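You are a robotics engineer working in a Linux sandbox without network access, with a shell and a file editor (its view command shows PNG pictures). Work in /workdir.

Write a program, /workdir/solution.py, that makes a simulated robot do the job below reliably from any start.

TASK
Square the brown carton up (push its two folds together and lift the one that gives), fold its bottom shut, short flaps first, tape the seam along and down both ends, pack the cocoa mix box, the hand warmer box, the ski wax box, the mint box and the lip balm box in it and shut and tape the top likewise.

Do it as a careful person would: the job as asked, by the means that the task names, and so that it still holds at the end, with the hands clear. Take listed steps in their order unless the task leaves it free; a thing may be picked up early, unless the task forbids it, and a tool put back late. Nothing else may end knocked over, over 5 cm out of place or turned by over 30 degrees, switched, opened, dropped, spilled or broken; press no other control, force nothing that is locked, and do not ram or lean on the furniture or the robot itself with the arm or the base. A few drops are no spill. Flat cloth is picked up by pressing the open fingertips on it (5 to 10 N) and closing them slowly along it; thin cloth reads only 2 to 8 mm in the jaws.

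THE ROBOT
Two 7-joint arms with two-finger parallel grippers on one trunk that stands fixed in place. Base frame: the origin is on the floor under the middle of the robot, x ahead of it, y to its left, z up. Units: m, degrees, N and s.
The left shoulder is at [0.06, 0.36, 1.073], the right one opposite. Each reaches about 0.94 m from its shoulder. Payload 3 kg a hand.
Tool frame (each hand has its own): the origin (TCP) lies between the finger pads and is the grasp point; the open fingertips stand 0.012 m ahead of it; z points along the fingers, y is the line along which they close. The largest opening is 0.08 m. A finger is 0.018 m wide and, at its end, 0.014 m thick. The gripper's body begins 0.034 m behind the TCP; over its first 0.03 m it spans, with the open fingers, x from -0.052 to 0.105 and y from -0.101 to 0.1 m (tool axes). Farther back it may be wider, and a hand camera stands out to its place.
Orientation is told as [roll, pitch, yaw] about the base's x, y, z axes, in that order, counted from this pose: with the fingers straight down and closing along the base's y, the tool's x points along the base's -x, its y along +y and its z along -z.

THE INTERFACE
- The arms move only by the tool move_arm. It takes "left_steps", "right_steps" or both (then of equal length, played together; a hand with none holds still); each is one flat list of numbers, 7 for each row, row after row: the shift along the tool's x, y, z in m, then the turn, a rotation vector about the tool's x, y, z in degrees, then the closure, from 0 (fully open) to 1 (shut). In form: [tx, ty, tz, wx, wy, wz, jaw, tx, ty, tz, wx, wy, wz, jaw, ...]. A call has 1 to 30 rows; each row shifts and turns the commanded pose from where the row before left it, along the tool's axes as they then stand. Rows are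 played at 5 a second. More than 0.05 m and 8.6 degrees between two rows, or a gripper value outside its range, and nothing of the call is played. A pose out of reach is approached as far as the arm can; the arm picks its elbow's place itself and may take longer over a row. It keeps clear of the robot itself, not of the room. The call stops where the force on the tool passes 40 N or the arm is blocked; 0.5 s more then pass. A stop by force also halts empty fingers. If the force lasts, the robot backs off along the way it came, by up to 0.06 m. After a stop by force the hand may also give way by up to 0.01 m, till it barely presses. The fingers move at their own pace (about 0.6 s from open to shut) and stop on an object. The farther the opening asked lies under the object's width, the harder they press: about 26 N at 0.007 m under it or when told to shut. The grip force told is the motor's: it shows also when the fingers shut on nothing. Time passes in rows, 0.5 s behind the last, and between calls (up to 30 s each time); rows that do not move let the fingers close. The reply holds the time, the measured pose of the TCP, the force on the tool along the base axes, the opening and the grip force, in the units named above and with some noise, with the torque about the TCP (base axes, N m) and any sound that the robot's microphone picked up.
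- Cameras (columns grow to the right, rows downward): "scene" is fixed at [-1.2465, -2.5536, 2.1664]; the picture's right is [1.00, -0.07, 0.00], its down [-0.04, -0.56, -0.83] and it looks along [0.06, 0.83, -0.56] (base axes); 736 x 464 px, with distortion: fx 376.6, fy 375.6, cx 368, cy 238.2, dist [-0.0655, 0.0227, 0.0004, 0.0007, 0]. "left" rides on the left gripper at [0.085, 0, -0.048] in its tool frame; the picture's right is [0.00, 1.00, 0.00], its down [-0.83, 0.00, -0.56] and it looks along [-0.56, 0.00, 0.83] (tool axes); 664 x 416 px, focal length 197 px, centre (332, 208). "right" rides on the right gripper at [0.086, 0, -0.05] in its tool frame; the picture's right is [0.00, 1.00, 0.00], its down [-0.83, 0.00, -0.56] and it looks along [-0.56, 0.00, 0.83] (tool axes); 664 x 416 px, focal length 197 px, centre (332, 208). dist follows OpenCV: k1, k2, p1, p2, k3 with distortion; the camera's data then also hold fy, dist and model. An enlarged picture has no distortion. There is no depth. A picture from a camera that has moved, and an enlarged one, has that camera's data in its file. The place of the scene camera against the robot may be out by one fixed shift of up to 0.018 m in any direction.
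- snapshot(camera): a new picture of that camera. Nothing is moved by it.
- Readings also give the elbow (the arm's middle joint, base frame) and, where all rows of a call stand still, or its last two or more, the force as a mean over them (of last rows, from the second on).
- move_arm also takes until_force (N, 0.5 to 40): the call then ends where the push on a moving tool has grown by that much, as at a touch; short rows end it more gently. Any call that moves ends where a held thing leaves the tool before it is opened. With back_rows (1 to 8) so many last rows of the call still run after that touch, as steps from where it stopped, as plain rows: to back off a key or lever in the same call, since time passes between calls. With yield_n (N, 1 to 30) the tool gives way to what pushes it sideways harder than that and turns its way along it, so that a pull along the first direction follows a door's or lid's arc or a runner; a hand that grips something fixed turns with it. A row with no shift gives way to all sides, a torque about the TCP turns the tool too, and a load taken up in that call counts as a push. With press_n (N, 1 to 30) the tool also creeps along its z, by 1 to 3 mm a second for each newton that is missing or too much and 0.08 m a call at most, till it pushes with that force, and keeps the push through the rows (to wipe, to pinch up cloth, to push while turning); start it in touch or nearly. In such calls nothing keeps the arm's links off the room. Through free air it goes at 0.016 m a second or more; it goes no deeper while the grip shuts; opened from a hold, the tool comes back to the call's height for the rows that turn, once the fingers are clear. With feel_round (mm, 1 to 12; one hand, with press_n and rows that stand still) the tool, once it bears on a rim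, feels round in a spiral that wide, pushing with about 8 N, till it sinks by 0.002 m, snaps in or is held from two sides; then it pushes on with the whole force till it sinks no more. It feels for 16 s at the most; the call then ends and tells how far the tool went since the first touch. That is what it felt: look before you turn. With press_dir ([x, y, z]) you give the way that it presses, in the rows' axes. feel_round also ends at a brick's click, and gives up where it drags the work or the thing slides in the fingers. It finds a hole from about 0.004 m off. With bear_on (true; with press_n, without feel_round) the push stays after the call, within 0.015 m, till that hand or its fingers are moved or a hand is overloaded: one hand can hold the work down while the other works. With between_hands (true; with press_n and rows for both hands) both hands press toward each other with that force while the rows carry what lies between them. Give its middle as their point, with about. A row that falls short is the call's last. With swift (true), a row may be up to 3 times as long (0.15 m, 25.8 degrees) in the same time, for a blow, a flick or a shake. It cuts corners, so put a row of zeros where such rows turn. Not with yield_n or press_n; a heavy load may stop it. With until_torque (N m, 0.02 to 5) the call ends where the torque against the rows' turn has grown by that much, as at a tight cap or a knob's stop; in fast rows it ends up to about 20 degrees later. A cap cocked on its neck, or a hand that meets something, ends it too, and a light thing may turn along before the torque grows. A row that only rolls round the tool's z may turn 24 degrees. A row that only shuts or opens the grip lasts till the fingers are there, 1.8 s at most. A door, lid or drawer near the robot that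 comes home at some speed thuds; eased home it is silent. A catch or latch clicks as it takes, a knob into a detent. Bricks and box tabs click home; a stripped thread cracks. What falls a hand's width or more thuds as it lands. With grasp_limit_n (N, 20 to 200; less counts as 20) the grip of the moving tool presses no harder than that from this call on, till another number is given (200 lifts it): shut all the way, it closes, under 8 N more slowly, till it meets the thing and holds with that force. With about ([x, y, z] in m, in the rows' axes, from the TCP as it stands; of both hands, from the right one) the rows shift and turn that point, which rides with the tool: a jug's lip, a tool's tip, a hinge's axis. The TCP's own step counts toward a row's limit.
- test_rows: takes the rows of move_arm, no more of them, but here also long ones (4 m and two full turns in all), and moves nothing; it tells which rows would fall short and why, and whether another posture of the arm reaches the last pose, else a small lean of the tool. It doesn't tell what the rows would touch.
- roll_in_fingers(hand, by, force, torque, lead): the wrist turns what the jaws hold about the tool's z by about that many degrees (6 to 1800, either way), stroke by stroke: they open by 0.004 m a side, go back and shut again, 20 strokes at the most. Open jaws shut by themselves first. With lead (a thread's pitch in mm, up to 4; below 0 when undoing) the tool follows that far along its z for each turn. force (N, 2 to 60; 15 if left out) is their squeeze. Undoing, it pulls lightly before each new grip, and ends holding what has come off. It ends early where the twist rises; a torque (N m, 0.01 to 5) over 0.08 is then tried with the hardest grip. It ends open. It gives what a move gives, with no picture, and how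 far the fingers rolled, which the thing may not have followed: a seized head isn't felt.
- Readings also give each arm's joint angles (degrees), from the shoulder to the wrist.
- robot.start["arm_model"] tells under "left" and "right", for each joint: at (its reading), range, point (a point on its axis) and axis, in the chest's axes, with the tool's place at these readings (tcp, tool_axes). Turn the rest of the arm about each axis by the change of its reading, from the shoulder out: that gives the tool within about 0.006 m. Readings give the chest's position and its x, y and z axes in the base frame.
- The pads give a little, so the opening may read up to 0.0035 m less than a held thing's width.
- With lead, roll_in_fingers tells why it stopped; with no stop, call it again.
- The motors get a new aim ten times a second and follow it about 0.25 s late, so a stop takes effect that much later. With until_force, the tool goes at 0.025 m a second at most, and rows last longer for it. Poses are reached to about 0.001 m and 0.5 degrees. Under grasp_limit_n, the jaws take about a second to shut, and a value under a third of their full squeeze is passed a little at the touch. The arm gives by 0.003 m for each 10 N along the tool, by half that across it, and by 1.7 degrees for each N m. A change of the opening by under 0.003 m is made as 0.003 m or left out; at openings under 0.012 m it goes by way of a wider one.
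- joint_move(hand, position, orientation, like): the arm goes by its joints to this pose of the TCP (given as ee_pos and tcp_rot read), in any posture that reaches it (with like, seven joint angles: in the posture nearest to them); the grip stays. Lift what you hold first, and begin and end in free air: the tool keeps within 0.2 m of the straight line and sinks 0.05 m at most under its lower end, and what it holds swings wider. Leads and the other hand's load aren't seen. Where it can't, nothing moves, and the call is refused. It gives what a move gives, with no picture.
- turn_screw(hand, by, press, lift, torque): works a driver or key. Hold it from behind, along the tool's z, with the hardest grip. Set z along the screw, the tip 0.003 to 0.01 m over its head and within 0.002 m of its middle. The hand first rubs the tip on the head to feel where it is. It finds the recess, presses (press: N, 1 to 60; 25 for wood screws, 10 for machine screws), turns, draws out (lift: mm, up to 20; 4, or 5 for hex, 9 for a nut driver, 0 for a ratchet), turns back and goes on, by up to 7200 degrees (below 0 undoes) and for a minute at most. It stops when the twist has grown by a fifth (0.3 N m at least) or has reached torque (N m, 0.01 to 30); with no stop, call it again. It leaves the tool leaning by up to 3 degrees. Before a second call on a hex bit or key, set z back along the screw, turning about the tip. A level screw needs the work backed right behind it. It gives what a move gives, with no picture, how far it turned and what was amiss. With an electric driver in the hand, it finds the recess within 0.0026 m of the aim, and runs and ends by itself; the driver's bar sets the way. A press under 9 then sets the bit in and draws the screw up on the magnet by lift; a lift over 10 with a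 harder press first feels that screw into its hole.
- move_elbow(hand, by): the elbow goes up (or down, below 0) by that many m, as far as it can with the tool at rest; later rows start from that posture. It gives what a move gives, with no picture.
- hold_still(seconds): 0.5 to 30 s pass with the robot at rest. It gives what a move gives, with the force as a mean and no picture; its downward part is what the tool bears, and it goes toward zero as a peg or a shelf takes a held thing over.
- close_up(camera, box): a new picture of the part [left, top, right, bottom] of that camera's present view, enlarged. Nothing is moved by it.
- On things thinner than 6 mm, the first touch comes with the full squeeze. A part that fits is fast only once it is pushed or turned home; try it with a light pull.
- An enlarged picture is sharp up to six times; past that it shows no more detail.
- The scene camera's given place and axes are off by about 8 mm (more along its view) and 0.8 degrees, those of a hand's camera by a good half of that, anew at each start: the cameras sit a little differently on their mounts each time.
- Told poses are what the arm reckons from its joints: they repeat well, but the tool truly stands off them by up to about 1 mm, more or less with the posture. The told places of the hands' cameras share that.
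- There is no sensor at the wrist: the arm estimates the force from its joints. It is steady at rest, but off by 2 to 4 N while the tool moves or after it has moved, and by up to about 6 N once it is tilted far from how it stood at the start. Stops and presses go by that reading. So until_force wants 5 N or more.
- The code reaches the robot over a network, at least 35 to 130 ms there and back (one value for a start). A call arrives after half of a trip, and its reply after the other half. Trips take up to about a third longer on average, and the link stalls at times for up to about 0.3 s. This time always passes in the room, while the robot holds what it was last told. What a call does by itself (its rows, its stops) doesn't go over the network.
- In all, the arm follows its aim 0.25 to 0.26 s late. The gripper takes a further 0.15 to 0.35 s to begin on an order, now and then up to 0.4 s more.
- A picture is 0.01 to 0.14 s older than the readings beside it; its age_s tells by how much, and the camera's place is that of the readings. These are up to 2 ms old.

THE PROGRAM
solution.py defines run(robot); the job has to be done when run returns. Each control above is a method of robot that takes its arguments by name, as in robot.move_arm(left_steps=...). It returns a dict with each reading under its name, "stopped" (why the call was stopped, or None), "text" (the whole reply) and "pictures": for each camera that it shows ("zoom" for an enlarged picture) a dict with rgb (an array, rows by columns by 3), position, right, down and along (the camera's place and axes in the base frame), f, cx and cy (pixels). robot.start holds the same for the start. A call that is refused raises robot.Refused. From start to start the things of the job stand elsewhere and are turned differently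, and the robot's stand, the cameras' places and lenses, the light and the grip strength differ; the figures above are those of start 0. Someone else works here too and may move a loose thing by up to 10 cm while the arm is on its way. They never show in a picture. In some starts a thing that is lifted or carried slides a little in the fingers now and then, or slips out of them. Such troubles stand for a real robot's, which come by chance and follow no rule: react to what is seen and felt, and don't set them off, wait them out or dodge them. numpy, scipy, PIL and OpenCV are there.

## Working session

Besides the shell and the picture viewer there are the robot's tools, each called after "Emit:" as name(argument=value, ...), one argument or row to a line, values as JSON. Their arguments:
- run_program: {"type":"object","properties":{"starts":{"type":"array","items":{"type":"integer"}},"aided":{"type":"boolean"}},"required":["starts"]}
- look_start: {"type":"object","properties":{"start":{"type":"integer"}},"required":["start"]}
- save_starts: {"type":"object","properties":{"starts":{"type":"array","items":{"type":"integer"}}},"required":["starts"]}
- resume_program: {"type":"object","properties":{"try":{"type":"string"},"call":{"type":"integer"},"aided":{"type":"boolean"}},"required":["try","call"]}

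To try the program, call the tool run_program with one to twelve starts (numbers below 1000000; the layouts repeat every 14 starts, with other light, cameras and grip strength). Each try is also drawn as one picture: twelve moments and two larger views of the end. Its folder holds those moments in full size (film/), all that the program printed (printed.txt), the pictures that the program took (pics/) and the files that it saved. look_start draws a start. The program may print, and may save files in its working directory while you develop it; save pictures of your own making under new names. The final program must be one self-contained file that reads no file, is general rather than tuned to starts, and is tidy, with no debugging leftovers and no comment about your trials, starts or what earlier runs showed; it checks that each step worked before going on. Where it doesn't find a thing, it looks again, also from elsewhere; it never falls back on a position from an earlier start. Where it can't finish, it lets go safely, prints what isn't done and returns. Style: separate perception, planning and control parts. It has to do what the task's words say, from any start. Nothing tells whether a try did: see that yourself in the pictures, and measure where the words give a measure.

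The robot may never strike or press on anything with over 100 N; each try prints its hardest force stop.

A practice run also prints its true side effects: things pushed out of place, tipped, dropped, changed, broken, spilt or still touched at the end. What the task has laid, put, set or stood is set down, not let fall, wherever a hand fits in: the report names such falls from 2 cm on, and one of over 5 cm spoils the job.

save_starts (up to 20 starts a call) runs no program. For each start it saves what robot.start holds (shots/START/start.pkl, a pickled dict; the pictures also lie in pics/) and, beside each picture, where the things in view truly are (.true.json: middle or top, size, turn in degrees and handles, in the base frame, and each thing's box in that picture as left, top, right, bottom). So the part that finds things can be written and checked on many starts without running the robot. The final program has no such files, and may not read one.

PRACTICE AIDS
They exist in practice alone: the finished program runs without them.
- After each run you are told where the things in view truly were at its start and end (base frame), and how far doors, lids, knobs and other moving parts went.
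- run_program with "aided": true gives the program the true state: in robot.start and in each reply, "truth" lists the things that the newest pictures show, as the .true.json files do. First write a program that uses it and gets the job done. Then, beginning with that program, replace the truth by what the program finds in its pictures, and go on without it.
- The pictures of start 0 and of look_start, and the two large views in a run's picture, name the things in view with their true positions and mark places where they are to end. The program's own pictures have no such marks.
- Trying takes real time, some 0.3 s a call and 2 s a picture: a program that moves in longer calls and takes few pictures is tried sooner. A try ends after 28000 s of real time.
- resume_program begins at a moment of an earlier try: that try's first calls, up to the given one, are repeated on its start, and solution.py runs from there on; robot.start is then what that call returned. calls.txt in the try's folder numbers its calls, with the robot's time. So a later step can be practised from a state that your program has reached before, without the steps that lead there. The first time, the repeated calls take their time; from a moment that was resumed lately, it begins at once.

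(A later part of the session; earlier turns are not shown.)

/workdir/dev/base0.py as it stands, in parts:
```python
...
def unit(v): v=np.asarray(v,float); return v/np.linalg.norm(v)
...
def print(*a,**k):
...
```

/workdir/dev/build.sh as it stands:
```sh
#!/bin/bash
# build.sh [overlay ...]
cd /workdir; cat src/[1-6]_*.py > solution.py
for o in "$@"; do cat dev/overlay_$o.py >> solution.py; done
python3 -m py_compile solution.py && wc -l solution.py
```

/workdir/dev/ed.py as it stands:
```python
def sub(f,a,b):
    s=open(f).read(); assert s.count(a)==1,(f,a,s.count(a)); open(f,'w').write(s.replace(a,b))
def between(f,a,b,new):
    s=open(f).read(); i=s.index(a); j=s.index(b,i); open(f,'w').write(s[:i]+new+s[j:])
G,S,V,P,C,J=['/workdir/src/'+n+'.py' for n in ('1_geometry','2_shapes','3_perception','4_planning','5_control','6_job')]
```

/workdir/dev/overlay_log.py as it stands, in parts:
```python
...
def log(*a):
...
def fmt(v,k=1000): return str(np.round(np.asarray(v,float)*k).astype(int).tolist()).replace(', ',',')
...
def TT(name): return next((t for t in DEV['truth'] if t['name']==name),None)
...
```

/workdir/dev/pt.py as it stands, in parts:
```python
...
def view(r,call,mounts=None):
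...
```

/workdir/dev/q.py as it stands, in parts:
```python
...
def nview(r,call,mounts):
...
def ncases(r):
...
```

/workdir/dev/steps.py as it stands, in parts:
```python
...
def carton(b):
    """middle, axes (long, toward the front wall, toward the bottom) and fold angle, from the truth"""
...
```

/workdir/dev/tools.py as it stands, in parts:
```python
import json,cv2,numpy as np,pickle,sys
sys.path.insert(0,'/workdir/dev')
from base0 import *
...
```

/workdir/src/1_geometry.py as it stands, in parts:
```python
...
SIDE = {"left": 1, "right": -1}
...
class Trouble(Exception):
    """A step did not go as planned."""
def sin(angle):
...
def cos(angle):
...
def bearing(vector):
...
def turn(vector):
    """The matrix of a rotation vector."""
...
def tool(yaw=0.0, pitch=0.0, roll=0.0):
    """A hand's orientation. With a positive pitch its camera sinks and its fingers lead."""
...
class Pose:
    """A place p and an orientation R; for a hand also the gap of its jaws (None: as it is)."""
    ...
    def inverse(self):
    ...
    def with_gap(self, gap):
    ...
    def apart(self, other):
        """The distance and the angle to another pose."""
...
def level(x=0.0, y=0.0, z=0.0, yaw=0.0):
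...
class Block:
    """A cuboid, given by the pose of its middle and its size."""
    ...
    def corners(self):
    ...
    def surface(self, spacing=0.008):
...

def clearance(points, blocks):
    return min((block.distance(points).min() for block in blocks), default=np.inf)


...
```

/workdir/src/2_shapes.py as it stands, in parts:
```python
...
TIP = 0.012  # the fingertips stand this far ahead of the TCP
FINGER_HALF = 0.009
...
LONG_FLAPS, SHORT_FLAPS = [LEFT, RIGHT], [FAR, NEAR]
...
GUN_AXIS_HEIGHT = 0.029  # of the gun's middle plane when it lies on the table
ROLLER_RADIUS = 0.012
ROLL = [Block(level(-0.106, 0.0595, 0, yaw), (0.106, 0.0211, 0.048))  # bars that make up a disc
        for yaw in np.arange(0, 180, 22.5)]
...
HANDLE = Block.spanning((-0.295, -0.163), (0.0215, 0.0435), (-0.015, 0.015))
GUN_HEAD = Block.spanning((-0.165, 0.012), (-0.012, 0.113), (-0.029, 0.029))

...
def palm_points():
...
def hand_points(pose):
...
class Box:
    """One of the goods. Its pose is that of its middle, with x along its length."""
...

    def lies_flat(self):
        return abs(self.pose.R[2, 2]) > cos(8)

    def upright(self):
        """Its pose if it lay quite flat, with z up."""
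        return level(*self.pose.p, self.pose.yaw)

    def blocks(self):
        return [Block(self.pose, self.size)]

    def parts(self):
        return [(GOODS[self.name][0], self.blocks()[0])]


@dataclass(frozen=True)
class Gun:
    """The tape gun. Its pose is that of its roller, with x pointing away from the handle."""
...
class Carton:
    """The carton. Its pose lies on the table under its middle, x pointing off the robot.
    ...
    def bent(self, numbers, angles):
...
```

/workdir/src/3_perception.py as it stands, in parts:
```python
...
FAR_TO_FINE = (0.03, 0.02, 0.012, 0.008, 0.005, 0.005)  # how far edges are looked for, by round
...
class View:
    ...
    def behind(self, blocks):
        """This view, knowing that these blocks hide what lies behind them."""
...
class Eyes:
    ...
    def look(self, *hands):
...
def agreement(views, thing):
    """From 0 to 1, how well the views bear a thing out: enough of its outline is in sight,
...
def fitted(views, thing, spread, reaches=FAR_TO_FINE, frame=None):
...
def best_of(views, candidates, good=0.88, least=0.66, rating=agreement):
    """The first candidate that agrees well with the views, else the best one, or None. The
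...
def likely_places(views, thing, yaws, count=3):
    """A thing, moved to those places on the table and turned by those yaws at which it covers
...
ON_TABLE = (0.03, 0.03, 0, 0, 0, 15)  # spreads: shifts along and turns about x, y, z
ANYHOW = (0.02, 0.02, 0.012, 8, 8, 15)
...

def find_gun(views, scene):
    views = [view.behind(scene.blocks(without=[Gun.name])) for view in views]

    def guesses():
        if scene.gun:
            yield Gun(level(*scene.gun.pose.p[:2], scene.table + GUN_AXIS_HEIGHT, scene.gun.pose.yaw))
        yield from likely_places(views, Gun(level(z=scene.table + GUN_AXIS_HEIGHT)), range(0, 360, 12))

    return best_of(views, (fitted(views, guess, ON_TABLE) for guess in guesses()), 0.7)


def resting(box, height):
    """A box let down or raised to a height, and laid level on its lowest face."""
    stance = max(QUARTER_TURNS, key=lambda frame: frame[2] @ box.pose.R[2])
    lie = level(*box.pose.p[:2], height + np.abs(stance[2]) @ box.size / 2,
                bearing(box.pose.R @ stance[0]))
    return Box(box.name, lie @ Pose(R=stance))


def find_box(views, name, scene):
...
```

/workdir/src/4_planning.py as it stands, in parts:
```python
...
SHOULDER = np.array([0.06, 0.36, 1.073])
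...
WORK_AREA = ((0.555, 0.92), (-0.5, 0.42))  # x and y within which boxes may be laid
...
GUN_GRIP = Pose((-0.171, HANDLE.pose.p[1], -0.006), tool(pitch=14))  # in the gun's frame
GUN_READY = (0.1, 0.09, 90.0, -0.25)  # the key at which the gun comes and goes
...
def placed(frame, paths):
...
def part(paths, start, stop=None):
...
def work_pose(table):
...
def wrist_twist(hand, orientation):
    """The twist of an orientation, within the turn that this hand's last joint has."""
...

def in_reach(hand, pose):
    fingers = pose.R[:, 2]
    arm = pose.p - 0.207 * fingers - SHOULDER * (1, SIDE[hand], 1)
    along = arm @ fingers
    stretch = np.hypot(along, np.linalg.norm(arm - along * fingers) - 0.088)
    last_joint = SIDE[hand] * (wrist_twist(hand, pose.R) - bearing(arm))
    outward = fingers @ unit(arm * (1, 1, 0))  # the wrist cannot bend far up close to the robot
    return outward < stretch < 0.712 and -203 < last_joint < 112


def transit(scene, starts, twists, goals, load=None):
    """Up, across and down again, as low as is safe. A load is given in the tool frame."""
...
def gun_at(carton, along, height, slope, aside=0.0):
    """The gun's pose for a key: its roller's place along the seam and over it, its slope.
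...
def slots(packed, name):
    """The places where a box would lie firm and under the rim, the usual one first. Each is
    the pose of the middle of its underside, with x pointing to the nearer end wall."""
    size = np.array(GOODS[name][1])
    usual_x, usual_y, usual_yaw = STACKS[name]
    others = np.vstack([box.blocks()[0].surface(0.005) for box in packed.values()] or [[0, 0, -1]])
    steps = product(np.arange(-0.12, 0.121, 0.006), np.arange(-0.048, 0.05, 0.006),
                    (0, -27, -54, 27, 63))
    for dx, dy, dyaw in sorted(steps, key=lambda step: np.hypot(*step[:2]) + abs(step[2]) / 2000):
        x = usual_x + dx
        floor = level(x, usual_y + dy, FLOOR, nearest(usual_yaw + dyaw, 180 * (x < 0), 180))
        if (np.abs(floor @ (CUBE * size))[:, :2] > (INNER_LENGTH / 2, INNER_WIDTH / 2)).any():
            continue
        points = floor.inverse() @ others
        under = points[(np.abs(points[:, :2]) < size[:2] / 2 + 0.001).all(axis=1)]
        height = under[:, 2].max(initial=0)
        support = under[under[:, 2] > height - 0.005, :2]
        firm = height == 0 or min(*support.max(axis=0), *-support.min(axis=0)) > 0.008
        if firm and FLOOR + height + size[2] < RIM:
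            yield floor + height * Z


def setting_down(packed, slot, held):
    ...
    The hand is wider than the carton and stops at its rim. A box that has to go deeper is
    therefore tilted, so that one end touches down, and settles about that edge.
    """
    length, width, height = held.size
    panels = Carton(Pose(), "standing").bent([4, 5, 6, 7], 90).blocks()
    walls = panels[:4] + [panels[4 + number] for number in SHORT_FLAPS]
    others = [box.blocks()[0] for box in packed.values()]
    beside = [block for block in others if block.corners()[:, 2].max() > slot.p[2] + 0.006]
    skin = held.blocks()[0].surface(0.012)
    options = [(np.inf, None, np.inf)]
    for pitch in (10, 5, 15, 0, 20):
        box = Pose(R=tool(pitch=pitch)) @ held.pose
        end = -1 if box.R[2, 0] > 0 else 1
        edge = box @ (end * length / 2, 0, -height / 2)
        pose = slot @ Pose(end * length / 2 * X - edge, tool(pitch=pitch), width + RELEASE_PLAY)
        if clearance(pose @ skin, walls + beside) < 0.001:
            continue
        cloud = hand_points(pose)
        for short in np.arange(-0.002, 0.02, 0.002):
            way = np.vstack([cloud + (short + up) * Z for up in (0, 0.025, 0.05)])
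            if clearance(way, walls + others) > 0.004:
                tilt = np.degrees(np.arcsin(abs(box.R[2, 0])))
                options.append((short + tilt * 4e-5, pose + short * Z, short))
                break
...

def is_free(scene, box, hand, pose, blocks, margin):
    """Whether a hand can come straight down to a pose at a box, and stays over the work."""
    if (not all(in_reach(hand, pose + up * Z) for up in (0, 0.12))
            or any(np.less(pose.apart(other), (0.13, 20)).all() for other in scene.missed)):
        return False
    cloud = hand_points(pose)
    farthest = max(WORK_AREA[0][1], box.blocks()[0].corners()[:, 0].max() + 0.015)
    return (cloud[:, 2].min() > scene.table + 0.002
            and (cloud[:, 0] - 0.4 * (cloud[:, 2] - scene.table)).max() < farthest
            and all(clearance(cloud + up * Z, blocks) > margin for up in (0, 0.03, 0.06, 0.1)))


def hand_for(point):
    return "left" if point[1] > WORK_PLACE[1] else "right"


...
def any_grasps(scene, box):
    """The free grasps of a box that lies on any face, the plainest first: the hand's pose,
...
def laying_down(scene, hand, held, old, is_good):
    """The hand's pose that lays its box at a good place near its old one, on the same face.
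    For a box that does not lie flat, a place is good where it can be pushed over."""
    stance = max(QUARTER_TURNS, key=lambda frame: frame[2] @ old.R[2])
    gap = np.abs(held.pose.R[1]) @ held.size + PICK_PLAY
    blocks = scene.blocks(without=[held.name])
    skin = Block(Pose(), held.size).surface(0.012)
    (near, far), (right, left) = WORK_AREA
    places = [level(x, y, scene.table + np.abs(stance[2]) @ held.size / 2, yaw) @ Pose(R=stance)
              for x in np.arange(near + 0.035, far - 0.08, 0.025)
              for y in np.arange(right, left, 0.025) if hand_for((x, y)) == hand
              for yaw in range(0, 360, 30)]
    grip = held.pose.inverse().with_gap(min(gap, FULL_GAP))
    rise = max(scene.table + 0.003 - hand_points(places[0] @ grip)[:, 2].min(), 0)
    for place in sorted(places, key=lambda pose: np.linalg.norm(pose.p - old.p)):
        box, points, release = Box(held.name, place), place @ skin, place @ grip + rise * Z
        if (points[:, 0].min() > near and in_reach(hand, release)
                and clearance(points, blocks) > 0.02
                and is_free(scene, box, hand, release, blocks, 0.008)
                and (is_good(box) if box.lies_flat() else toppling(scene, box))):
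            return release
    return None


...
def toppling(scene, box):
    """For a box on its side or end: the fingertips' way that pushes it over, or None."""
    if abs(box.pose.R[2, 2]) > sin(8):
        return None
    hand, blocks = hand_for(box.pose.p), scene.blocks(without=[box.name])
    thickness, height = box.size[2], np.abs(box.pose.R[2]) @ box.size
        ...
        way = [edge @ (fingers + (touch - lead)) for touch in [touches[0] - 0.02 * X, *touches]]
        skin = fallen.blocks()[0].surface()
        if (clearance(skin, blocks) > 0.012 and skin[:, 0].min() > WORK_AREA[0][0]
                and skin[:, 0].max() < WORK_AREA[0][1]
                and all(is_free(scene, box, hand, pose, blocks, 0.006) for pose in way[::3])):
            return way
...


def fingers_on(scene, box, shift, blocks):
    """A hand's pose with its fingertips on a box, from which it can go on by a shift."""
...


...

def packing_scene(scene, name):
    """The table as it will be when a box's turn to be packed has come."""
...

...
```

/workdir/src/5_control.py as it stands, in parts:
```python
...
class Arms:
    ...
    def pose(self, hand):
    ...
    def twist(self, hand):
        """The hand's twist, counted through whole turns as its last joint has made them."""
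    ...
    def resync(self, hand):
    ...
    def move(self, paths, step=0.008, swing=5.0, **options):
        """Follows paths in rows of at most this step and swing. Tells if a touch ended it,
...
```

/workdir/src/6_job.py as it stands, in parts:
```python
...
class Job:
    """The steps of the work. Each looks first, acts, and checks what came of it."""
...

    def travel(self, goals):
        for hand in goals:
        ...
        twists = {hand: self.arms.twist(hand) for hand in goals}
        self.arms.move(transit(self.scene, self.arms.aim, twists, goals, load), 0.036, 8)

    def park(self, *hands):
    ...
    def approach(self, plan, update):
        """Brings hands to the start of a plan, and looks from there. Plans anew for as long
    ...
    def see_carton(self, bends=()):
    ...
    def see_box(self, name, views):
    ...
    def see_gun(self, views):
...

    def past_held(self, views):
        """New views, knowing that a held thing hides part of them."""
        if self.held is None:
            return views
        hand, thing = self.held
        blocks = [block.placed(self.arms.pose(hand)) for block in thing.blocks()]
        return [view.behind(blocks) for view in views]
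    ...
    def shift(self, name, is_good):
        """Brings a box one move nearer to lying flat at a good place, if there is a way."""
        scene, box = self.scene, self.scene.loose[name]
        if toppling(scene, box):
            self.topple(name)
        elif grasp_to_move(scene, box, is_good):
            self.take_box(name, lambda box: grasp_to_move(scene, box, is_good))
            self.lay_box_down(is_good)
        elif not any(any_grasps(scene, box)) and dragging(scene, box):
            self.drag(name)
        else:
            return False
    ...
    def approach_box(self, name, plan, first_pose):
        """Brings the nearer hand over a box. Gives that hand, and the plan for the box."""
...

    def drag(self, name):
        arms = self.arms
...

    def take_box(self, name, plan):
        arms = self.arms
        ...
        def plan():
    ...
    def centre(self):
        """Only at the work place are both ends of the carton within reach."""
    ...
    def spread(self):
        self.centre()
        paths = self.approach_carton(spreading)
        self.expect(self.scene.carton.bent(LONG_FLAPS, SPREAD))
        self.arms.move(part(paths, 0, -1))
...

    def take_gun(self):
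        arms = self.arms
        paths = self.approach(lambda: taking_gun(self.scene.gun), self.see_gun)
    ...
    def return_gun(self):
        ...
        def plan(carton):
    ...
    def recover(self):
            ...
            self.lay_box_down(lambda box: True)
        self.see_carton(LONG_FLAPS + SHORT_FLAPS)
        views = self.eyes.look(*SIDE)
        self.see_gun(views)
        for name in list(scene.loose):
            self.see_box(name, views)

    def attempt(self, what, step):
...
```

```bash
cd /workdir; cat > dev/overlay_exp.py <<'EOF'


def exp_carry(s):
    arms=s.arms; s.park('left')
    C=Carton(work_pose(s.scene.table),'standing').bent(list(range(8)),90)
    def probe(*a):
        t=TT('red tape gun'); H=arms.pose('right').inverse()
        if t: log('PROBE',*a,fmt(H@t['centre']),fmt(H@t['handles'][0]),f"w{arms.pose('right').gap*1000:.1f}")
    for trial in range(6):
        s.take_gun()
        base=arms.aim['right']
        try:
            for leg in range(4):
                goal=base if leg%2 else gun_at(C,*GUN_READY)@s.held[1].pose.inverse()
                if trial==1 and leg<2:
                    arms.resync('right'); P=transit(s.scene,arms.aim,{'right':arms.twist('right')},{'right':goal},s.held[1])
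                    for k in range(0,len(P['right']),2): arms.move(part(P,k,k+2),0.036,8); probe(trial,leg,k)
                else: s.travel({'right':goal}); probe(trial,leg)
            s.return_gun()
        except Trouble as t:
            log('PROBE lost',trial,leg,str(t)[:20],TT('red tape gun')); s.held=None; arms.resync('right')
            arms.move({'right':[arms.aim['right'].with_gap(0.08)+0.05*Z]}); s.see_gun(s.eyes.look('right'))
    raise SystemExit
_st=Job.steps
Job.steps=lambda s: _st(s)[:1]+[('exp',lambda: exp_carry(s))]
TRIES=1
EOF
dev/build.sh log check exp
```

```text
2218 solution.py
```

Emit:
run_program(
  starts=[8,4],
  aided=true,
)

```text
start 8: the program ran to its end; ended at 272 s after 150 calls; force stops 0; side effects: none; picture: runs/065_start8/film.png
truly, at the start (base frame, m): cocoa mix box middle [0.772, 0.151, 0.758], turned -81.0 degrees; brown carton inside top [0.705, -0.045, 0.818], turned -90.0 degrees; hand warmer box middle [0.749, 0.282, 0.758], turned -86.0 degrees; ski wax box middle [0.61, 0.178, 0.754], turned -111.0 degrees; mint box middle [0.69, -0.38, 0.752], turned 4.0 degrees; lip balm box middle [0.832, -0.359, 0.751], turned 32.0 degrees; brown carton back bottom flap middle [0.661, -0.195, 0.751], turned to 0.0 degrees (shut 90.0, open 0.0); brown carton left bottom flap middle [0.665, -0.01, 0.748], turned to 0.0 degrees (shut 90.0, open 0.0); brown carton back wall middle [0.75, -0.195, 0.751], turned to 178.0 degrees (shut 90.0, open 0.0); red tape gun middle [0.743, -0.501, 0.769], turned 2.0 degrees; brown carton front bottom flap middle [0.661, -0.045, 0.742], turned to 0.0 degrees (shut 90.0, open 0.0); brown carton left wall middle [0.75, -0.01, 0.748], turned to 2.0 degrees (shut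 90.0, open 0.0); brown carton back top flap middle [0.839, -0.195, 0.751], turned to 0.0 degrees (shut 90.0, open 0.0)
truly, at the end (base frame, m): brown carton middle [0.75, -0.045, 0.742], turned -90.0 degrees; cocoa mix box middle [0.772, 0.151, 0.758], turned -81.0 degrees; brown carton inside top [0.705, -0.045, 0.818], turned -90.0 degrees; hand warmer box middle [0.749, 0.282, 0.758], turned -86.0 degrees; ski wax box middle [0.61, 0.178, 0.754], turned -111.0 degrees; mint box middle [0.69, -0.38, 0.752], turned 4.0 degrees; lip balm box middle [0.832, -0.359, 0.751], turned 32.0 degrees; red tape gun middle [0.757, -0.496, 0.769], turned 2.0 degrees; brown carton right wall middle [0.75, -0.231, 0.744], turned to 2.0 degrees (shut 90.0, open 0.0); brown carton right bottom flap middle [0.665, -0.23, 0.744], turned to -0.0 degrees (shut 90.0, open 0.0); brown carton right top flap middle [0.835, -0.23, 0.744], turned to -0.0 degrees (shut 90.0, open 0.0); brown carton back wall middle [0.75, -0.195, 0.751], turned to 178.0 degrees (shut 90.0, open 0.0); brown carton back bottom flap middle [0.661, -0.195, 0.751], turned to 0.0 degrees (shut 90.0, open 0.0); brown carton back top flap middle [0.839, -0.195, 0.751], turned to 0.0 degrees (shut 90.0, open 0.0)
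truly, parts that move: brown carton back bottom flap turns from 90 (shut) to 0 (open) degrees: 0 at the start, 0 to 0 on the way, 0 at the end; brown carton left bottom flap turns from 90 (shut) to 0 (open) degrees: 0 at the start, 0 to 0 on the way, 0 at the end; brown carton back wall turns from 90 (shut) to 0 (open) degrees: 178 at the start, 178 to 178 on the way, 178 at the end; brown carton front bottom flap turns from 90 (shut) to 0 (open) degrees: 0 at the start, 0 to 0 on the way, 0 at the end; brown carton left wall turns from 90 (shut) to 0 (open) degrees: 2 at the start, 2 to 2 on the way, 2 at the end; brown carton back top flap turns from 90 (shut) to 0 (open) degrees: 0 at the start, 0 to 0 on the way, 0 at the end; brown carton left top flap turns from 90 (shut) to 0 (open) degrees: 0 at the start, 0 to 0 on the way, 0 at the end; brown carton front top flap turns from 90 (shut) to 0 (open) degrees: 0 at the start, 0 to 0 on the way, 0 at the end

start 4: the program ran to its end; ended at 289 s after 155 calls; force stops 0; side effects: none; picture: runs/065_start4/film.png
truly, at the start (base frame, m): cocoa mix box middle [0.884, 0.185, 0.758], turned 113.0 degrees; brown carton inside top [0.677, -0.024, 0.818], turned -102.0 degrees; hand warmer box middle [0.758, 0.17, 0.758], turned -166.0 degrees; ski wax box middle [0.665, 0.261, 0.754], turned -163.0 degrees; mint box middle [0.653, -0.345, 0.752], turned 127.0 degrees; lip balm box middle [0.859, -0.377, 0.751], turned 153.0 degrees; brown carton back bottom flap middle [0.603, -0.161, 0.751], turned to 0.0 degrees (shut 90.0, open 0.0); brown carton back wall middle [0.69, -0.179, 0.751], turned to 178.0 degrees (shut 90.0, open 0.0); brown carton back top flap middle [0.777, -0.198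, 0.751], turned to 0.0 degrees (shut 90.0, open 0.0); brown carton left bottom flap middle [0.644, 0.019, 0.748], turned to 0.0 degrees (shut 90.0, open 0.0); brown carton front bottom flap middle [0.633, -0.015, 0.742], turned to 0.0 degrees (shut 90.0, open 0.0); brown carton left wall middle [0.727, 0.002, 0.748], turned to 2.0 degrees (shut 90.0, open 0.0); brown carton front top flap middle [0.807, -0.051, 0.742], turned to 0.0 degrees (shut 90.0, open 0.0)
truly, at the end (base frame, m): brown carton middle [0.72, -0.033, 0.742], turned -102.0 degrees; brown carton inside top [0.677, -0.024, 0.818], turned -102.0 degrees; hand warmer box middle [0.758, 0.17, 0.758], turned -166.0 degrees; ski wax box middle [0.665, 0.261, 0.754], turned -163.0 degrees; mint box middle [0.653, -0.345, 0.752], turned 127.0 degrees; lip balm box middle [0.859, -0.377, 0.751], turned 153.0 degrees; red tape gun middle [0.8, -0.539, 0.769], turned -14.0 degrees; brown carton back top flap middle [0.777, -0.198, 0.751], turned to 0.0 degrees (shut 90.0, open 0.0); brown carton back wall middle [0.69, -0.179, 0.751], turned to 178.0 degrees (shut 90.0, open 0.0); brown carton back bottom flap middle [0.603, -0.161, 0.751], turned to 0.0 degrees (shut 90.0, open 0.0); brown carton left bottom flap middle [0.644, 0.019, 0.748], turned to 0.0 degrees (shut 90.0, open 0.0)
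truly, parts that move: brown carton back bottom flap turns from 90 (shut) to 0 (open) degrees: 0 at the start, 0 to 0 on the way, 0 at the end; brown carton back wall turns from 90 (shut) to 0 (open) degrees: 178 at the start, 178 to 178 on the way, 178 at the end; brown carton back top flap turns from 90 (shut) to 0 (open) degrees: 0 at the start, 0 to 0 on the way, 0 at the end; brown carton left bottom flap turns from 90 (shut) to 0 (open) degrees: 0 at the start, 0 to 0 on the way, 0 at the end; brown carton front bottom flap turns from 90 (shut) to 0 (open) degrees: 0 at the start, 0 to 0 on the way, 0 at the end; brown carton left wall turns from 90 (shut) to 0 (open) degrees: 2 at the start, 2 to 2 on the way, 2 at the end; brown carton front top flap turns from 90 (shut) to 0 (open) degrees: 0 at the start, 0 to 0 on the way, 0 at the end; brown carton left top flap turns from 90 (shut) to 0 (open) degrees: 0 at the start, 0 to 0 on the way, 0 at the end
```

```bash
cd /workdir; for s in 8 4; do echo "## $s"; grep "PROBE\|TROUBLE\|^END" runs/065_start$s/log.txt | cut -c1-150 | head -50; done
```

```text
## 8
PROBE 0 0 [-32,17,-5] [60,0,-25] w22.0
PROBE 0 1 [-30,17,-5] [60,-1,-24] w22.0
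PROBE 0 2 [-31,17,-5] [60,0,-24] w22.0
PROBE 0 3 [-31,18,-5] [61,0,-24] w22.0
PROBE 1 0 0 [-31,16,-4] [60,0,-24] w22.0
PROBE 1 0 2 [-31,17,-4] [60,0,-24] w22.0
PROBE 1 0 4 [-31,17,-4] [61,0,-24] w22.0
PROBE 1 0 6 [-31,17,-4] [61,0,-24] w22.0
PROBE 1 0 8 [-31,17,-4] [61,0,-24] w22.0
PROBE 1 0 10 [-31,17,-5] [60,-1,-24] w22.0
PROBE 1 0 12 [-31,17,-4] [60,0,-24] w22.0
PROBE 1 0 14 [-31,17,-4] [60,0,-24] w22.0
PROBE 1 0 16 [-31,17,-4] [60,0,-25] w22.0
PROBE 1 0 18 [-31,17,-5] [61,0,-24] w22.0
PROBE 1 0 20 [-31,17,-5] [60,0,-25] w22.0
PROBE 1 1 0 [-31,18,-4] [61,0,-24] w22.0
PROBE 1 1 2 [-32,17,-5] [60,0,-24] w22.0
PROBE 1 1 4 [-31,17,-4] [60,0,-24] w22.0
PROBE 1 1 6 [-31,17,-4] [60,0,-24] w22.0
PROBE 1 1 8 [-31,17,-4] [61,0,-24] w22.0
PROBE 1 1 10 [-30,17,-4] [60,0,-24] w22.0
PROBE 1 1 12 [-30,17,-5] [60,0,-24] w22.0
PROBE 1 1 14 [-30,17,-4] [61,0,-24] w22.0
PROBE 1 1 16 [-31,17,-5] [61,0,-25] w22.0
PROBE 1 1 18 [-31,17,-4] [61,0,-24] w22.0
PROBE 1 1 20 [-31,17,-4] [61,0,-24] w22.0
PROBE 1 2 [-31,17,-5] [60,0,-24] w22.0
PROBE 1 3 [-30,18,-4] [60,0,-24] w22.0
PROBE 2 0 [-31,17,-3] [60,0,-24] w22.0
PROBE 2 1 [-31,17,-3] [60,0,-24] w22.0
PROBE 2 2 [-31,18,-3] [61,-1,-24] w22.0
PROBE 2 3 [-31,18,-3] [60,0,-24] w22.0
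PROBE lost 3 0 stopped in row 1 (ri {'name': 'red tape gun', 'centre': [0.762, -0.5, 0.769], 'size': [0.307, 0.125, 0.058], 'yaw': 4.0, 'tilt': 0, 'fo
PROBE 4 0 [-31,17,-4] [61,1,-24] w22.0
PROBE 4 1 [-31,17,-4] [61,0,-24] w22.0
PROBE 4 2 [-32,17,-4] [60,0,-24] w22.0
PROBE 4 3 [-31,17,-4] [60,-1,-23] w22.0
PROBE 5 0 [-32,18,-4] [60,0,-24] w22.0
PROBE 5 1 [-31,17,-4] [61,0,-24] w22.0
PROBE 5 2 [-32,17,-5] [60,0,-24] w22.0
PROBE 5 3 [-31,17,-4] [61,0,-24] w22.0
END call 150 t 271.8 real 341 cpu 8
## 4
PROBE 0 0 [-31,17,-5] [60,1,-24] w22.1
PROBE 0 1 [-31,16,-5] [60,1,-25] w22.1
PROBE 0 2 [-31,17,-5] [61,1,-24] w22.1
PROBE 0 3 [-31,17,-5] [61,1,-24] w22.1
PROBE 1 0 0 [-31,17,-5] [60,0,-24] w22.0
PROBE 1 0 2 [-30,17,-5] [61,-1,-24] w22.0
PROBE 1 0 4 [-31,17,-5] [61,0,-25] w22.0
PROBE 1 0 6 [-32,17,-5] [60,-1,-24] w22.0
PROBE 1 0 8 [-32,17,-5] [60,-1,-24] w22.0
PROBE 1 0 10 [-31,17,-5] [60,0,-25] w22.0
PROBE 1 0 12 [-31,17,-5] [61,-1,-24] w22.0
PROBE 1 0 14 [-31,17,-5] [60,0,-24] w22.0
PROBE 1 0 16 [-31,18,-4] [61,0,-24] w22.0
PROBE 1 0 18 [-31,18,-5] [61,0,-24] w22.0
PROBE 1 1 0 [-31,18,-5] [61,0,-25] w22.0
PROBE 1 1 2 [-31,17,-5] [60,0,-25] w22.0
PROBE 1 1 4 [-31,17,-5] [60,0,-24] w22.0
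PROBE 1 1 6 [-31,17,-5] [60,0,-24] w22.0
PROBE 1 1 8 [-31,17,-5] [60,0,-24] w22.0
PROBE 1 1 10 [-31,17,-4] [61,0,-24] w22.0
PROBE 1 1 12 [-31,17,-5] [61,0,-24] w22.0
PROBE 1 1 14 [-31,17,-5] [61,0,-25] w22.0
PROBE 1 1 16 [-31,17,-4] [61,-1,-24] w22.0
PROBE 1 1 18 [-31,17,-5] [61,0,-24] w22.0
PROBE 1 2 [-31,17,-5] [60,0,-24] w22.0
PROBE 1 3 [-31,17,-5] [61,-1,-24] w22.0
PROBE 2 0 [-31,17,-5] [60,0,-25] w22.0
PROBE 2 1 [-32,17,-4] [60,0,-24] w22.0
PROBE 2 2 [-31,17,-5] [60,0,-24] w22.0
PROBE 2 3 [-32,17,-5] [60,0,-24] w22.0
PROBE 3 0 [-31,18,-5] [60,0,-25] w22.0
PROBE 3 1 [-31,17,-5] [60,-1,-24] w22.0
PROBE 3 2 [-31,17,-5] [61,0,-25] w22.0
PROBE 3 3 [-30,17,-5] [61,0,-25] w22.0
PROBE 4 0 [-31,17,-4] [61,0,-25] w22.1
PROBE 4 1 [-30,17,-5] [62,1,-24] w22.1
PROBE 4 2 [-31,17,-5] [61,1,-25] w22.1
PROBE 4 3 [-30,16,-5] [61,0,-24] w22.1
PROBE 5 0 [-31,17,-2] [59,0,-24] w22.0
PROBE 5 1 [-31,17,-3] [60,0,-23] w22.0
PROBE 5 2 [-31,18,-2] [60,1,-24] w22.0
PROBE 5 3 [-31,18,-3] [60,0,-23] w22.0
END call 155 t 289.4 real 368 cpu 8
```

```bash
cd /workdir; sed -n '/== make room for packing/,$p' runs/063_start11/log.txt | head -14 | sed 's/stops so far.*//; s/hardest press.*//' | cut -c1-150; grep "mounts" runs/063_start11/log.txt | tail -1 | cut -c120-600; grep "see box.*lip" runs/063_start11/log.txt | head -4; cd dev; python3 m.py ../v/a.png 2 1.2 ../runs/063_start7/s160.png@ ../runs/063_start7/s166.png@
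```

```text
== make room for packing (call 209, t 478.4)
  210 t481.1 park>travel l[560,280,1079]F[1,0,0]w80 q[10,-7,-1,126,0,61,9]  [682,14,792]-15/90
  211 t485.3 approach>travel r[854,-242,827]F[1,0,0]w75 q[2,60,8,66,5,44,-44]  [682,14,792]-15/90
   see box [212]: lip balm box[854,-244,750] yaw71.7 tilt0 ag0.97  
  213 t486.3 approach_box>approach r[854,-243,827]F[1,0,0]w75 q[2,60,8,66,5,44,-44]  [682,14,792]-15/90
  214 t488.3 shift>take_box r[855,-242,757]F[0,1,0]w75 q[2,68,8,60,5,40,-45]  [682,14,792]-15/90
  215 t490.7 take_hold>grip r[854,-242,757]F[0,1,0]w40 q[2,68,8,60,5,40,-45]  [682,14,792]-15/90
  216 t491.7 is_holding>wait   [682,14,792]-15/90
  217 t493.8 take_box>take_hold r[854,-242,807]F[0,-1,0]w40 q[2,62,8,65,5,42,-44]  [682,14,792]-15/90
  218 t500.1 lay_box_down>travel r[816,-250,796]F[0,0,0]w40 q[26,66,-26,61,10,60,98]  [682,14,792]-15/90
   see held [219]: lip balm box[816,-243,789] yaw-88.1 tilt2 ag0.84 moved[-7,0,0][0,2,1]  
  220 t502.3 shift>lay_box_down r[821,-251,785]F[-1,0,0]w40 q[26,68,-26,59,10,58,101] bT19 [667,3,807]-10/95 the right forearm leant on something, up 
TROUBLE make room for packing stopped in row 8 (right hand): the arm was blocked (forearm on something outside); the commanded pose is now the measure
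== recover (call 220)
0,0,0,0,0,0]; tape gun[852,-478,768] yaw-2.7 tilt0; cocoa mix box[889,333,757] yaw73.4 tilt0; hand warmer box[628,368,757] yaw168.4 tilt0; ski wax box[637,257,753] yaw149.2 tilt0; mint box[683,-295,751] yaw27.2 tilt0; lip balm box[854,-243,750] yaw71.3 tilt0
   see box [11, 12]: lip balm box[854,-242,750] yaw71.3 tilt0 ag0.99  
   see box [212]: lip balm box[854,-244,750] yaw71.7 tilt0 ag0.97  
   see box [235]: lip balm box[818,-248,750] yaw6.9 tilt0 ag0.97  
   see box [239, 240]: lip balm box[820,-248,750] yaw8.3 tilt0 ag0.97  
(499, 1594, 3)
```

View /workdir/v/a.png

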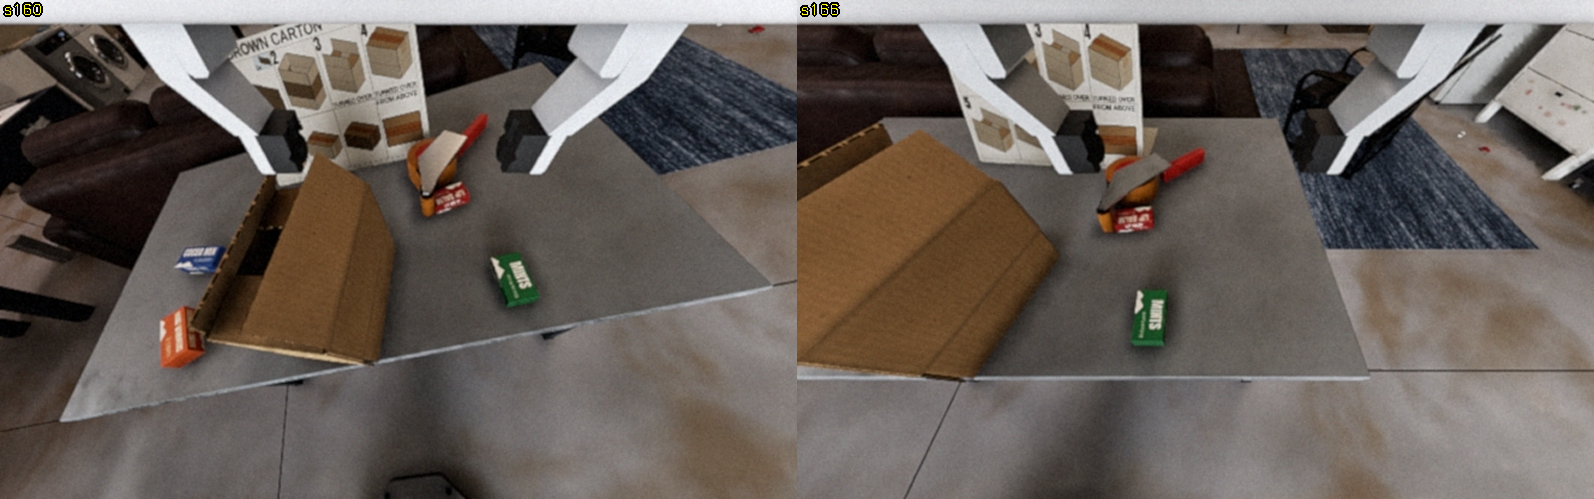

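```bash
cd /workdir/dev; cat > /tmp/e.py <<'EOF'
import sys; sys.path.insert(0,'/workdir/dev')
from ed import *
# ---- shapes
sub(S,'''    def blocks(self):
        return [Block(self.pose, self.size)]
''','''    def blocks(self):
        return [Block(self.pose, self.size)]

    def bulk(self):
        """The level block on which fingers can bear."""
        return Block(self.upright(), self.size)
''')
sub(S,'''    def blocks(self):
        return [HANDLE.placed(self.pose), GUN_HEAD.placed(self.pose)]
''','''    def lies_flat(self):
        return abs(self.pose.R[2, 2]) > cos(20)

    def blocks(self):
        return [HANDLE.placed(self.pose), GUN_HEAD.placed(self.pose)]

    def bulk(self):
        return Block(Pose(self.pose @ ROLL[0].pose.p), (0.075, 0.075, 0.054))
''')
sub(G,'''def clearance(points, blocks):''','''def skin(thing, spacing=0.012):
    return np.vstack([block.surface(spacing) for block in thing.blocks()])


def clearance(points, blocks):''')
# ---- planning
sub(P,'''def in_reach(hand, pose):
    fingers = pose.R[:, 2]
    arm = pose.p - 0.207 * fingers - SHOULDER * (1, SIDE[hand], 1)
    along = arm @ fingers
    stretch = np.hypot(along, np.linalg.norm(arm - along * fingers) - 0.088)
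    last_joint = SIDE[hand] * (wrist_twist(hand, pose.R) - bearing(arm))
    outward = fingers @ unit(arm * (1, 1, 0))  # the wrist cannot bend far up close to the robot
    return outward < stretch < 0.712 and -203 < last_joint < 112
''','''def shoulder_and_wrist(hand, pose):
    shoulder, fingers = SHOULDER * (1, SIDE[hand], 1), pose.R[:, 2]
    aside = unit(np.cross(fingers, np.cross(shoulder - pose.p, fingers)))
    return shoulder, pose.p - 0.207 * fingers + 0.088 * aside


def in_reach(hand, pose):
    shoulder, wrist = shoulder_and_wrist(hand, pose)
    heading = unit((pose @ (-0.207 * Z) - shoulder) * (1, 1, 0))
    last_joint = SIDE[hand] * (wrist_twist(hand, pose.R) - bearing(heading))
    outward = pose.R[:, 2] @ heading  # the wrist cannot bend far up close to the robot
    return outward < np.linalg.norm(wrist - shoulder) < 0.712 and -203 < last_joint < 112


def forearm_points(hand, pose):
    """About where the underside of the forearm is."""
    shoulder, wrist = shoulder_and_wrist(hand, pose)
    along = unit(shoulder + 0.15 * Z - wrist)
    return np.array([wrist + back * along + aside * unit(np.cross(along, Z)) - 0.055 * Z
                     for back in np.arange(-0.03, 0.25, 0.02)
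                     for aside in np.arange(-0.12, 0.125, 0.01)])
''')
between(P,"def is_free(","def hand_for(",'''def is_free(scene, thing, hand, pose, blocks, margin):
    """Whether a hand can come straight down to a pose at a thing, and stays over the work."""
    if (not all(in_reach(hand, pose + up * Z) for up in (0, 0.12))
            or any(np.less(pose.apart(other), (0.13, 20)).all() for other in scene.missed)):
        return False
    cloud = np.vstack([hand_points(pose), forearm_points(hand, pose)])
    farthest = max(WORK_AREA[0][1], skin(thing, 1)[:, 0].max() + 0.015)
    return (cloud[:, 2].min() > scene.table + 0.002
            and (cloud[:, 0] - 0.4 * (cloud[:, 2] - scene.table)).max() < farthest
            and all(clearance(cloud + up * Z, blocks) > margin for up in (0, 0.03, 0.06, 0.1)))


''')
between(P,"def fingers_on(","def packing_scene(",'''def fingers_on(scene, thing, shift, blocks):
    """A hand's pose with its fingertips on a thing, from which it can go on by a shift."""
    bulk = thing.bulk()
    length, width, height = bulk.size
    for pitch, yaw in product((0, 30, 40), (90, 270, 60, 120, 240, 300, 0, 180, 30, 150, 210, 330)):
        span = min(length / max(abs(sin(yaw)), 1e-3), width / max(abs(cos(yaw)), 1e-3))
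        grip = Pose((height / 2 + TIP * cos(pitch) + FINGER_HALF * sin(pitch)) * Z,
                    tool(yaw, pitch), max(span - 0.048, 0.012))
        grip += np.multiply(grip.p - grip @ (FINGER_HALF * (pitch > 0), 0, TIP), (1, 1, 0))
        pose = bulk.pose @ grip
        if all(is_free(scene, thing, hand_for(bulk.pose.p), pose + share * shift, blocks, 0.008)
               for share in (0, 0.5, 1)):
            return pose
    return None


def dragging(scene, thing, can_grasp):
    """For a thing that cannot be grasped: the hand's pose on its top, and the shortest shift
    that takes it well out to where it can be; or None. The gun may shove boxes aside."""
    blocks = scene.blocks(without=[thing.name])
    obstacles = blocks if isinstance(thing, Box) else scene.carton.blocks()
    points, near_end = skin(thing), thing.bulk().corners()[:, 0].min()
    room = min(clearance(points, obstacles) - 0.001, 0.006)
    for distance, heading in product((0.03, 0.045, 0.06, 0.09, 0.12, 0.15, 0.2, 0.25), range(0, 360, 10)):
        shift = distance * turn(heading * Z) @ X
        way = np.vstack([points + share * shift for share in np.linspace(0, 1, 8)])
        if (thing.lies_flat() and near_end + shift[0] > WORK_AREA[0][0]
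                and clearance(way, obstacles) > room
                and all(can_grasp(replace(thing, pose=thing.pose + share * shift))
                        for share in (0.8, 1))):
            pose = fingers_on(scene, thing, shift, blocks)
            if pose:
                return pose, shift
    return None


''')
s=open(P).read()
s=s.replace("""    skin = held.blocks()[0].surface(0.012)
""","""    points = skin(held)
""").replace("if clearance(pose @ skin, walls + beside)","if clearance(pose @ points, walls + beside)")
s=s.replace("""    skin = Block(Pose(), held.size).surface(0.012)
""","""    faces = Block(Pose(), held.size).surface(0.012)
""").replace("place @ skin, place @ grip","place @ faces, place @ grip")
s=s.replace("""        skin = fallen.blocks()[0].surface()
        if (clearance(skin, blocks) > 0.012 and skin[:, 0].min() > WORK_AREA[0][0]
                and skin[:, 0].max() < WORK_AREA[0][1]""","""        points = skin(fallen)
        if (clearance(points, blocks) > 0.012 and points[:, 0].min() > WORK_AREA[0][0]
                and points[:, 0].max() < WORK_AREA[0][1]""")
s=s.replace("[box.blocks()[0].surface(0.005) for box in packed.values()]","[skin(box, 0.005) for box in packed.values()]")
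s=s.rstrip('\n')+'''


# ---- Getting a tape gun back that has slipped out of the fingers ----

def can_take(scene, gun):
    """Whether the gun lies so that it can be taken for taping."""
    grasp, blocks = gun.pose @ GUN_GRIP.with_gap(0.048), scene.blocks(without=[gun.name])
    return gun.pose.R[2, 2] > cos(5) and is_free(scene, gun, "right", grasp, blocks, 0.002)


def hoisting(scene, gun):
    """The right hand's pose at the end of the handle, and the one above it at which the gun
    hangs from the fingers; or None."""
    end, across = gun.pose @ HANDLE_END, gun.pose.R[:, 1]
    if abs(across[2]) > sin(25):
        return None
    blocks, down = scene.blocks(without=[gun.name]), unit(across * across[2] - Z)
    end[2] = max(end[2], scene.table + 0.019)
    for pitch, side, share in product((0, 20, -20, 40, -40), (1, -1), (0.7, 0.3, 0)):
        fingers = turn(pitch * across) @ down
        pinch = Pose(end, np.column_stack([side * np.cross(across, fingers), side * across, fingers]), 0.055)
        hanging = pinch + (share * (gun.bulk().pose.p - end) + 0.32 * Z)
        if (in_reach("right", hanging) and is_free(scene, gun, "right", pinch, blocks, 0.004)
                and clearance(pinch @ palm_points(), gun.blocks()) > 0.004):
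            return pinch, hanging.with_gap(None)
    return None


def unhoisting(scene, home, side):
    """The way on which the hanging gun is laid on its proper side, near its home. It swings in
    the fingers, whose y lies along its own (side 1) or against it (side -1)."""
    blocks = scene.blocks(without=[Gun.name])
    places = [level(0.8, home.p[1] + aside, home.p[2], yaw)
              for aside in (0, 0.03, -0.03, 0.06, 0.1, 0.15) for yaw in (0, -10, 10)]
    place = max(places, key=lambda pose: min(clearance(skin(Gun(pose)), blocks), 0.03))
    way = []
    for lean in range(0, 91, 9):  # about the roller's edge, which is drawn along a little
        end = turn((90 - lean) * Y) @ (HANDLE_END + (-ROLLER_RADIUS, 0, GUN_AXIS_HEIGHT))
        edge = (ROLLER_RADIUS + 0.04 * (1 - lean / 90), 0, -GUN_AXIS_HEIGHT)
        way.append(place @ Pose(edge + end, turn((lean / 3 - 30) * Y) @ tool(90 - 90 * side)))
    return [way[0] + 0.02 * Z, *way[1:-1], way[-1] + 0.002 * Z]
'''
open(P,'w').write(s)
sub(S,"GUN_HEAD = ","HANDLE_END = np.array([-0.275, 0.0325, 0])  # where the gun can swing clear of the palm\nGUN_HEAD = ")
# ---- perception
between(V,"def find_gun(","def resting(",'''def find_gun(views, scene):
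    """Where it was; else anywhere on the table, on either side; else on something."""
    views = [view.behind(scene.blocks(without=[Gun.name])) for view in views]
    lying = Gun(level(z=scene.table + GUN_AXIS_HEIGHT))
    overturned = Gun(lying.pose @ Pose(0.008 * Z, turn(-4 * Y) @ turn(180 * X)))

    def candidates():
        if scene.gun:
            yield fitted(views, Gun(level(*scene.gun.pose.p[:2], 0, scene.gun.pose.yaw) @ lying.pose), ON_TABLE)
        places = [place for gun in (lying, overturned)
                  for place in likely_places(views, gun, range(0, 360, 12))]
        yield from (fitted(views, place, ON_TABLE) for place in places)
        for place, rise in product(places, (0.01, 0.03)):
            yield fitted(views, Gun(place.pose + rise * Z), ANYHOW, (0.03, *FAR_TO_FINE), place.bulk().pose)

    return best_of(views, candidates(), 0.7)


''')
# ---- job
sub(J,'''        elif not any(any_grasps(scene, box)) and dragging(scene, box):
            self.drag(name)
''','''        elif not can_grasp(box) and dragging(scene, box, can_grasp):
            hand, (start, shift) = self.approach_box(
                name, lambda box: dragging(scene, box, can_grasp), itemgetter(0))
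            self.drag(hand, start, shift, force=8)
            scene.loose[name] = Box(name, scene.loose[name].pose + shift)
            self.see_box(name, self.eyes.look(hand))
''')
sub(J,'''        scene, box = self.scene, self.scene.loose[name]
''','''        scene, box = self.scene, self.scene.loose[name]

        def can_grasp(box):
            return any(any_grasps(scene, box))

''')
between(J,"    def drag(self","    def take_box(",'''    def drag(self, hand, start, shift, force):
        arms = self.arms
        arms.move({hand: [start + 0.004 * Z]}, 0.01, until_force=8)
        down = dict(press_n=force, press_dir=(-Z @ start.R).tolist())
        arms.move({hand: [arms.aim[hand]] * 8 + [arms.aim[hand] + shift]}, 0.007, **down)
        arms.move({hand: [arms.aim[hand] + 0.09 * Z]}, 0.015)

''')
sub(J,'''        self.centre()
        self.park("right")
''','''        self.ready_gun()
        self.centre()
        self.park("right")
''')
sub(J,'''        if self.held is None:
            self.take_gun()
''','''        if self.held is None:
            self.ready_gun()
            self.take_gun()
''')
sub(J,'''    def take_gun(self):
''','''    def ready_gun(self):
        """A gun that has fallen is brought to lie so that it can be taken."""
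        scene = self.scene
        for _ in range(5):
            if can_take(scene, scene.gun):
                return
            self.gun_home = self.gun_home or scene.gun.pose
            self.park("left")
            if hoisting(scene, scene.gun):
                self.swing_gun_over()
            else:
                self.drag_gun()
        raise Trouble("the tape gun does not lie so that it can be taken")

    def approach_gun(self, hand, plan):
        """Brings a hand over the first pose of the plan for the gun, and gives that plan."""
        def paths():
            poses = plan(self.scene.gun)
            if poses is None:
                raise Trouble("the tape gun cannot be handled where it lies")
            return {hand: [poses[0] + 0.08 * Z]}

        self.approach(paths, self.see_gun)
        return plan(self.scene.gun)

    def drag_gun(self):
        scene = self.scene
        hand = hand_for(scene.gun.bulk().pose.p)
        start, shift = self.approach_gun(hand, lambda gun: dragging(
            scene, gun, lambda gun: can_take(scene, gun) or hoisting(scene, gun)))
        self.drag(hand, start, shift, force=14)
        scene.gun = Gun(scene.gun.pose + shift)
        self.see_all()

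    def swing_gun_over(self):
        arms, scene = self.arms, self.scene
        pinch, hanging = self.approach_gun("right", lambda gun: hoisting(scene, gun))
        way = unhoisting(scene, self.gun_home, np.sign(pinch.R[:, 1] @ scene.gun.pose.R[:, 1]))
        arms.move({"right": [pinch]}, 0.01)
        arms.grip("right", 0.0, grasp_limit_n=20)
        arms.move({"right": [hanging]}, 0.015)
        self.travel({"right": way[0]}, step=0.015)
        arms.move({"right": way}, 0.012)
        arms.grip("right", pinch.gap)
        arms.move({"right": [arms.aim["right"] + 0.08 * Z]}, 0.015)
        self.see_all()

    def take_gun(self):
''')
sub(J,'''    def travel(self, goals):''','''    def travel(self, goals, step=0.036):''')
sub(J,'''goals, load), 0.036, 8)''','''goals, load), step, 8)''')
sub(J,'''        self.see_carton(LONG_FLAPS + SHORT_FLAPS)
        views = self.eyes.look(*SIDE)
        self.see_gun(views)
        for name in list(scene.loose):
            self.see_box(name, views)
''','''        self.see_all(LONG_FLAPS + SHORT_FLAPS)
''')
sub(J,'''    def past_held(self, views):''','''    def see_all(self, bends=()):
        self.see_carton(bends)
        self.park(*SIDE)
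        views = self.eyes.look(*SIDE)
        self.see_gun(views)
        for name in list(self.scene.loose):
            self.see_box(name, views)

    def past_held(self, views):''')
EOF
python3 /tmp/e.py; ./build.sh; python3 - <<'EOF'
from q import *
for k,calls,a,o,t,mo in ncases('63_7'):
    if k=='gun' and 152<calls[-1]<175:
        V=[nview('63_7',c,mo) for c in calls]; t0=time.time(); f=find_gun(V,*a); S=a[0]
        print(calls,f and (f.pose@(-0.1415,0.0505,0)).round(3),f and (f.pose@(-0.235,0.033,0)).round(3),f and f.pose.R[2].round(2),f and round(agreement([v.behind(S.blocks(without=[Gun.name])) for v in V],f),2),round(time.time()-t0,1))
        if f: F=f
S.gun=F; t0=time.time()
print(can_take(S,F),hoisting(S,F)); d=dragging(S,F,lambda g: can_take(S,g) or hoisting(S,g)); print(d and (d[0].p,d[1]),time.time()-t0)
EOF
```

```text
2177 solution.py
[159, 160] [ 0.928 -0.313  0.767] [ 0.981 -0.391  0.76 ] [ 0.07  0.   -1.  ] 0.79 2.0
[162, 163] [ 0.929 -0.313  0.767] [ 0.981 -0.391  0.76 ] [ 0.07  0.   -1.  ] 0.82 1.7
[162, 163, 165, 166] [ 0.93  -0.313  0.767] [ 0.983 -0.392  0.76 ] [ 0.07  0.   -1.  ] 0.8 4.0
[162, 163, 165, 166, 168, 169] [ 0.93  -0.313  0.767] [ 0.983 -0.392  0.76 ] [ 0.07  0.   -1.  ] 0.77 6.2
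[162, 163, 165, 166, 168, 169, 171, 172] [ 0.93  -0.314  0.767] [ 0.983 -0.392  0.76 ] [ 0.07  0.   -1.  ] 0.7 9.7
False None
(array([ 0.9127, -0.2812,  0.8112]), array([-0.197 , -0.0347,  0.    ])) 2.721801519393921
```

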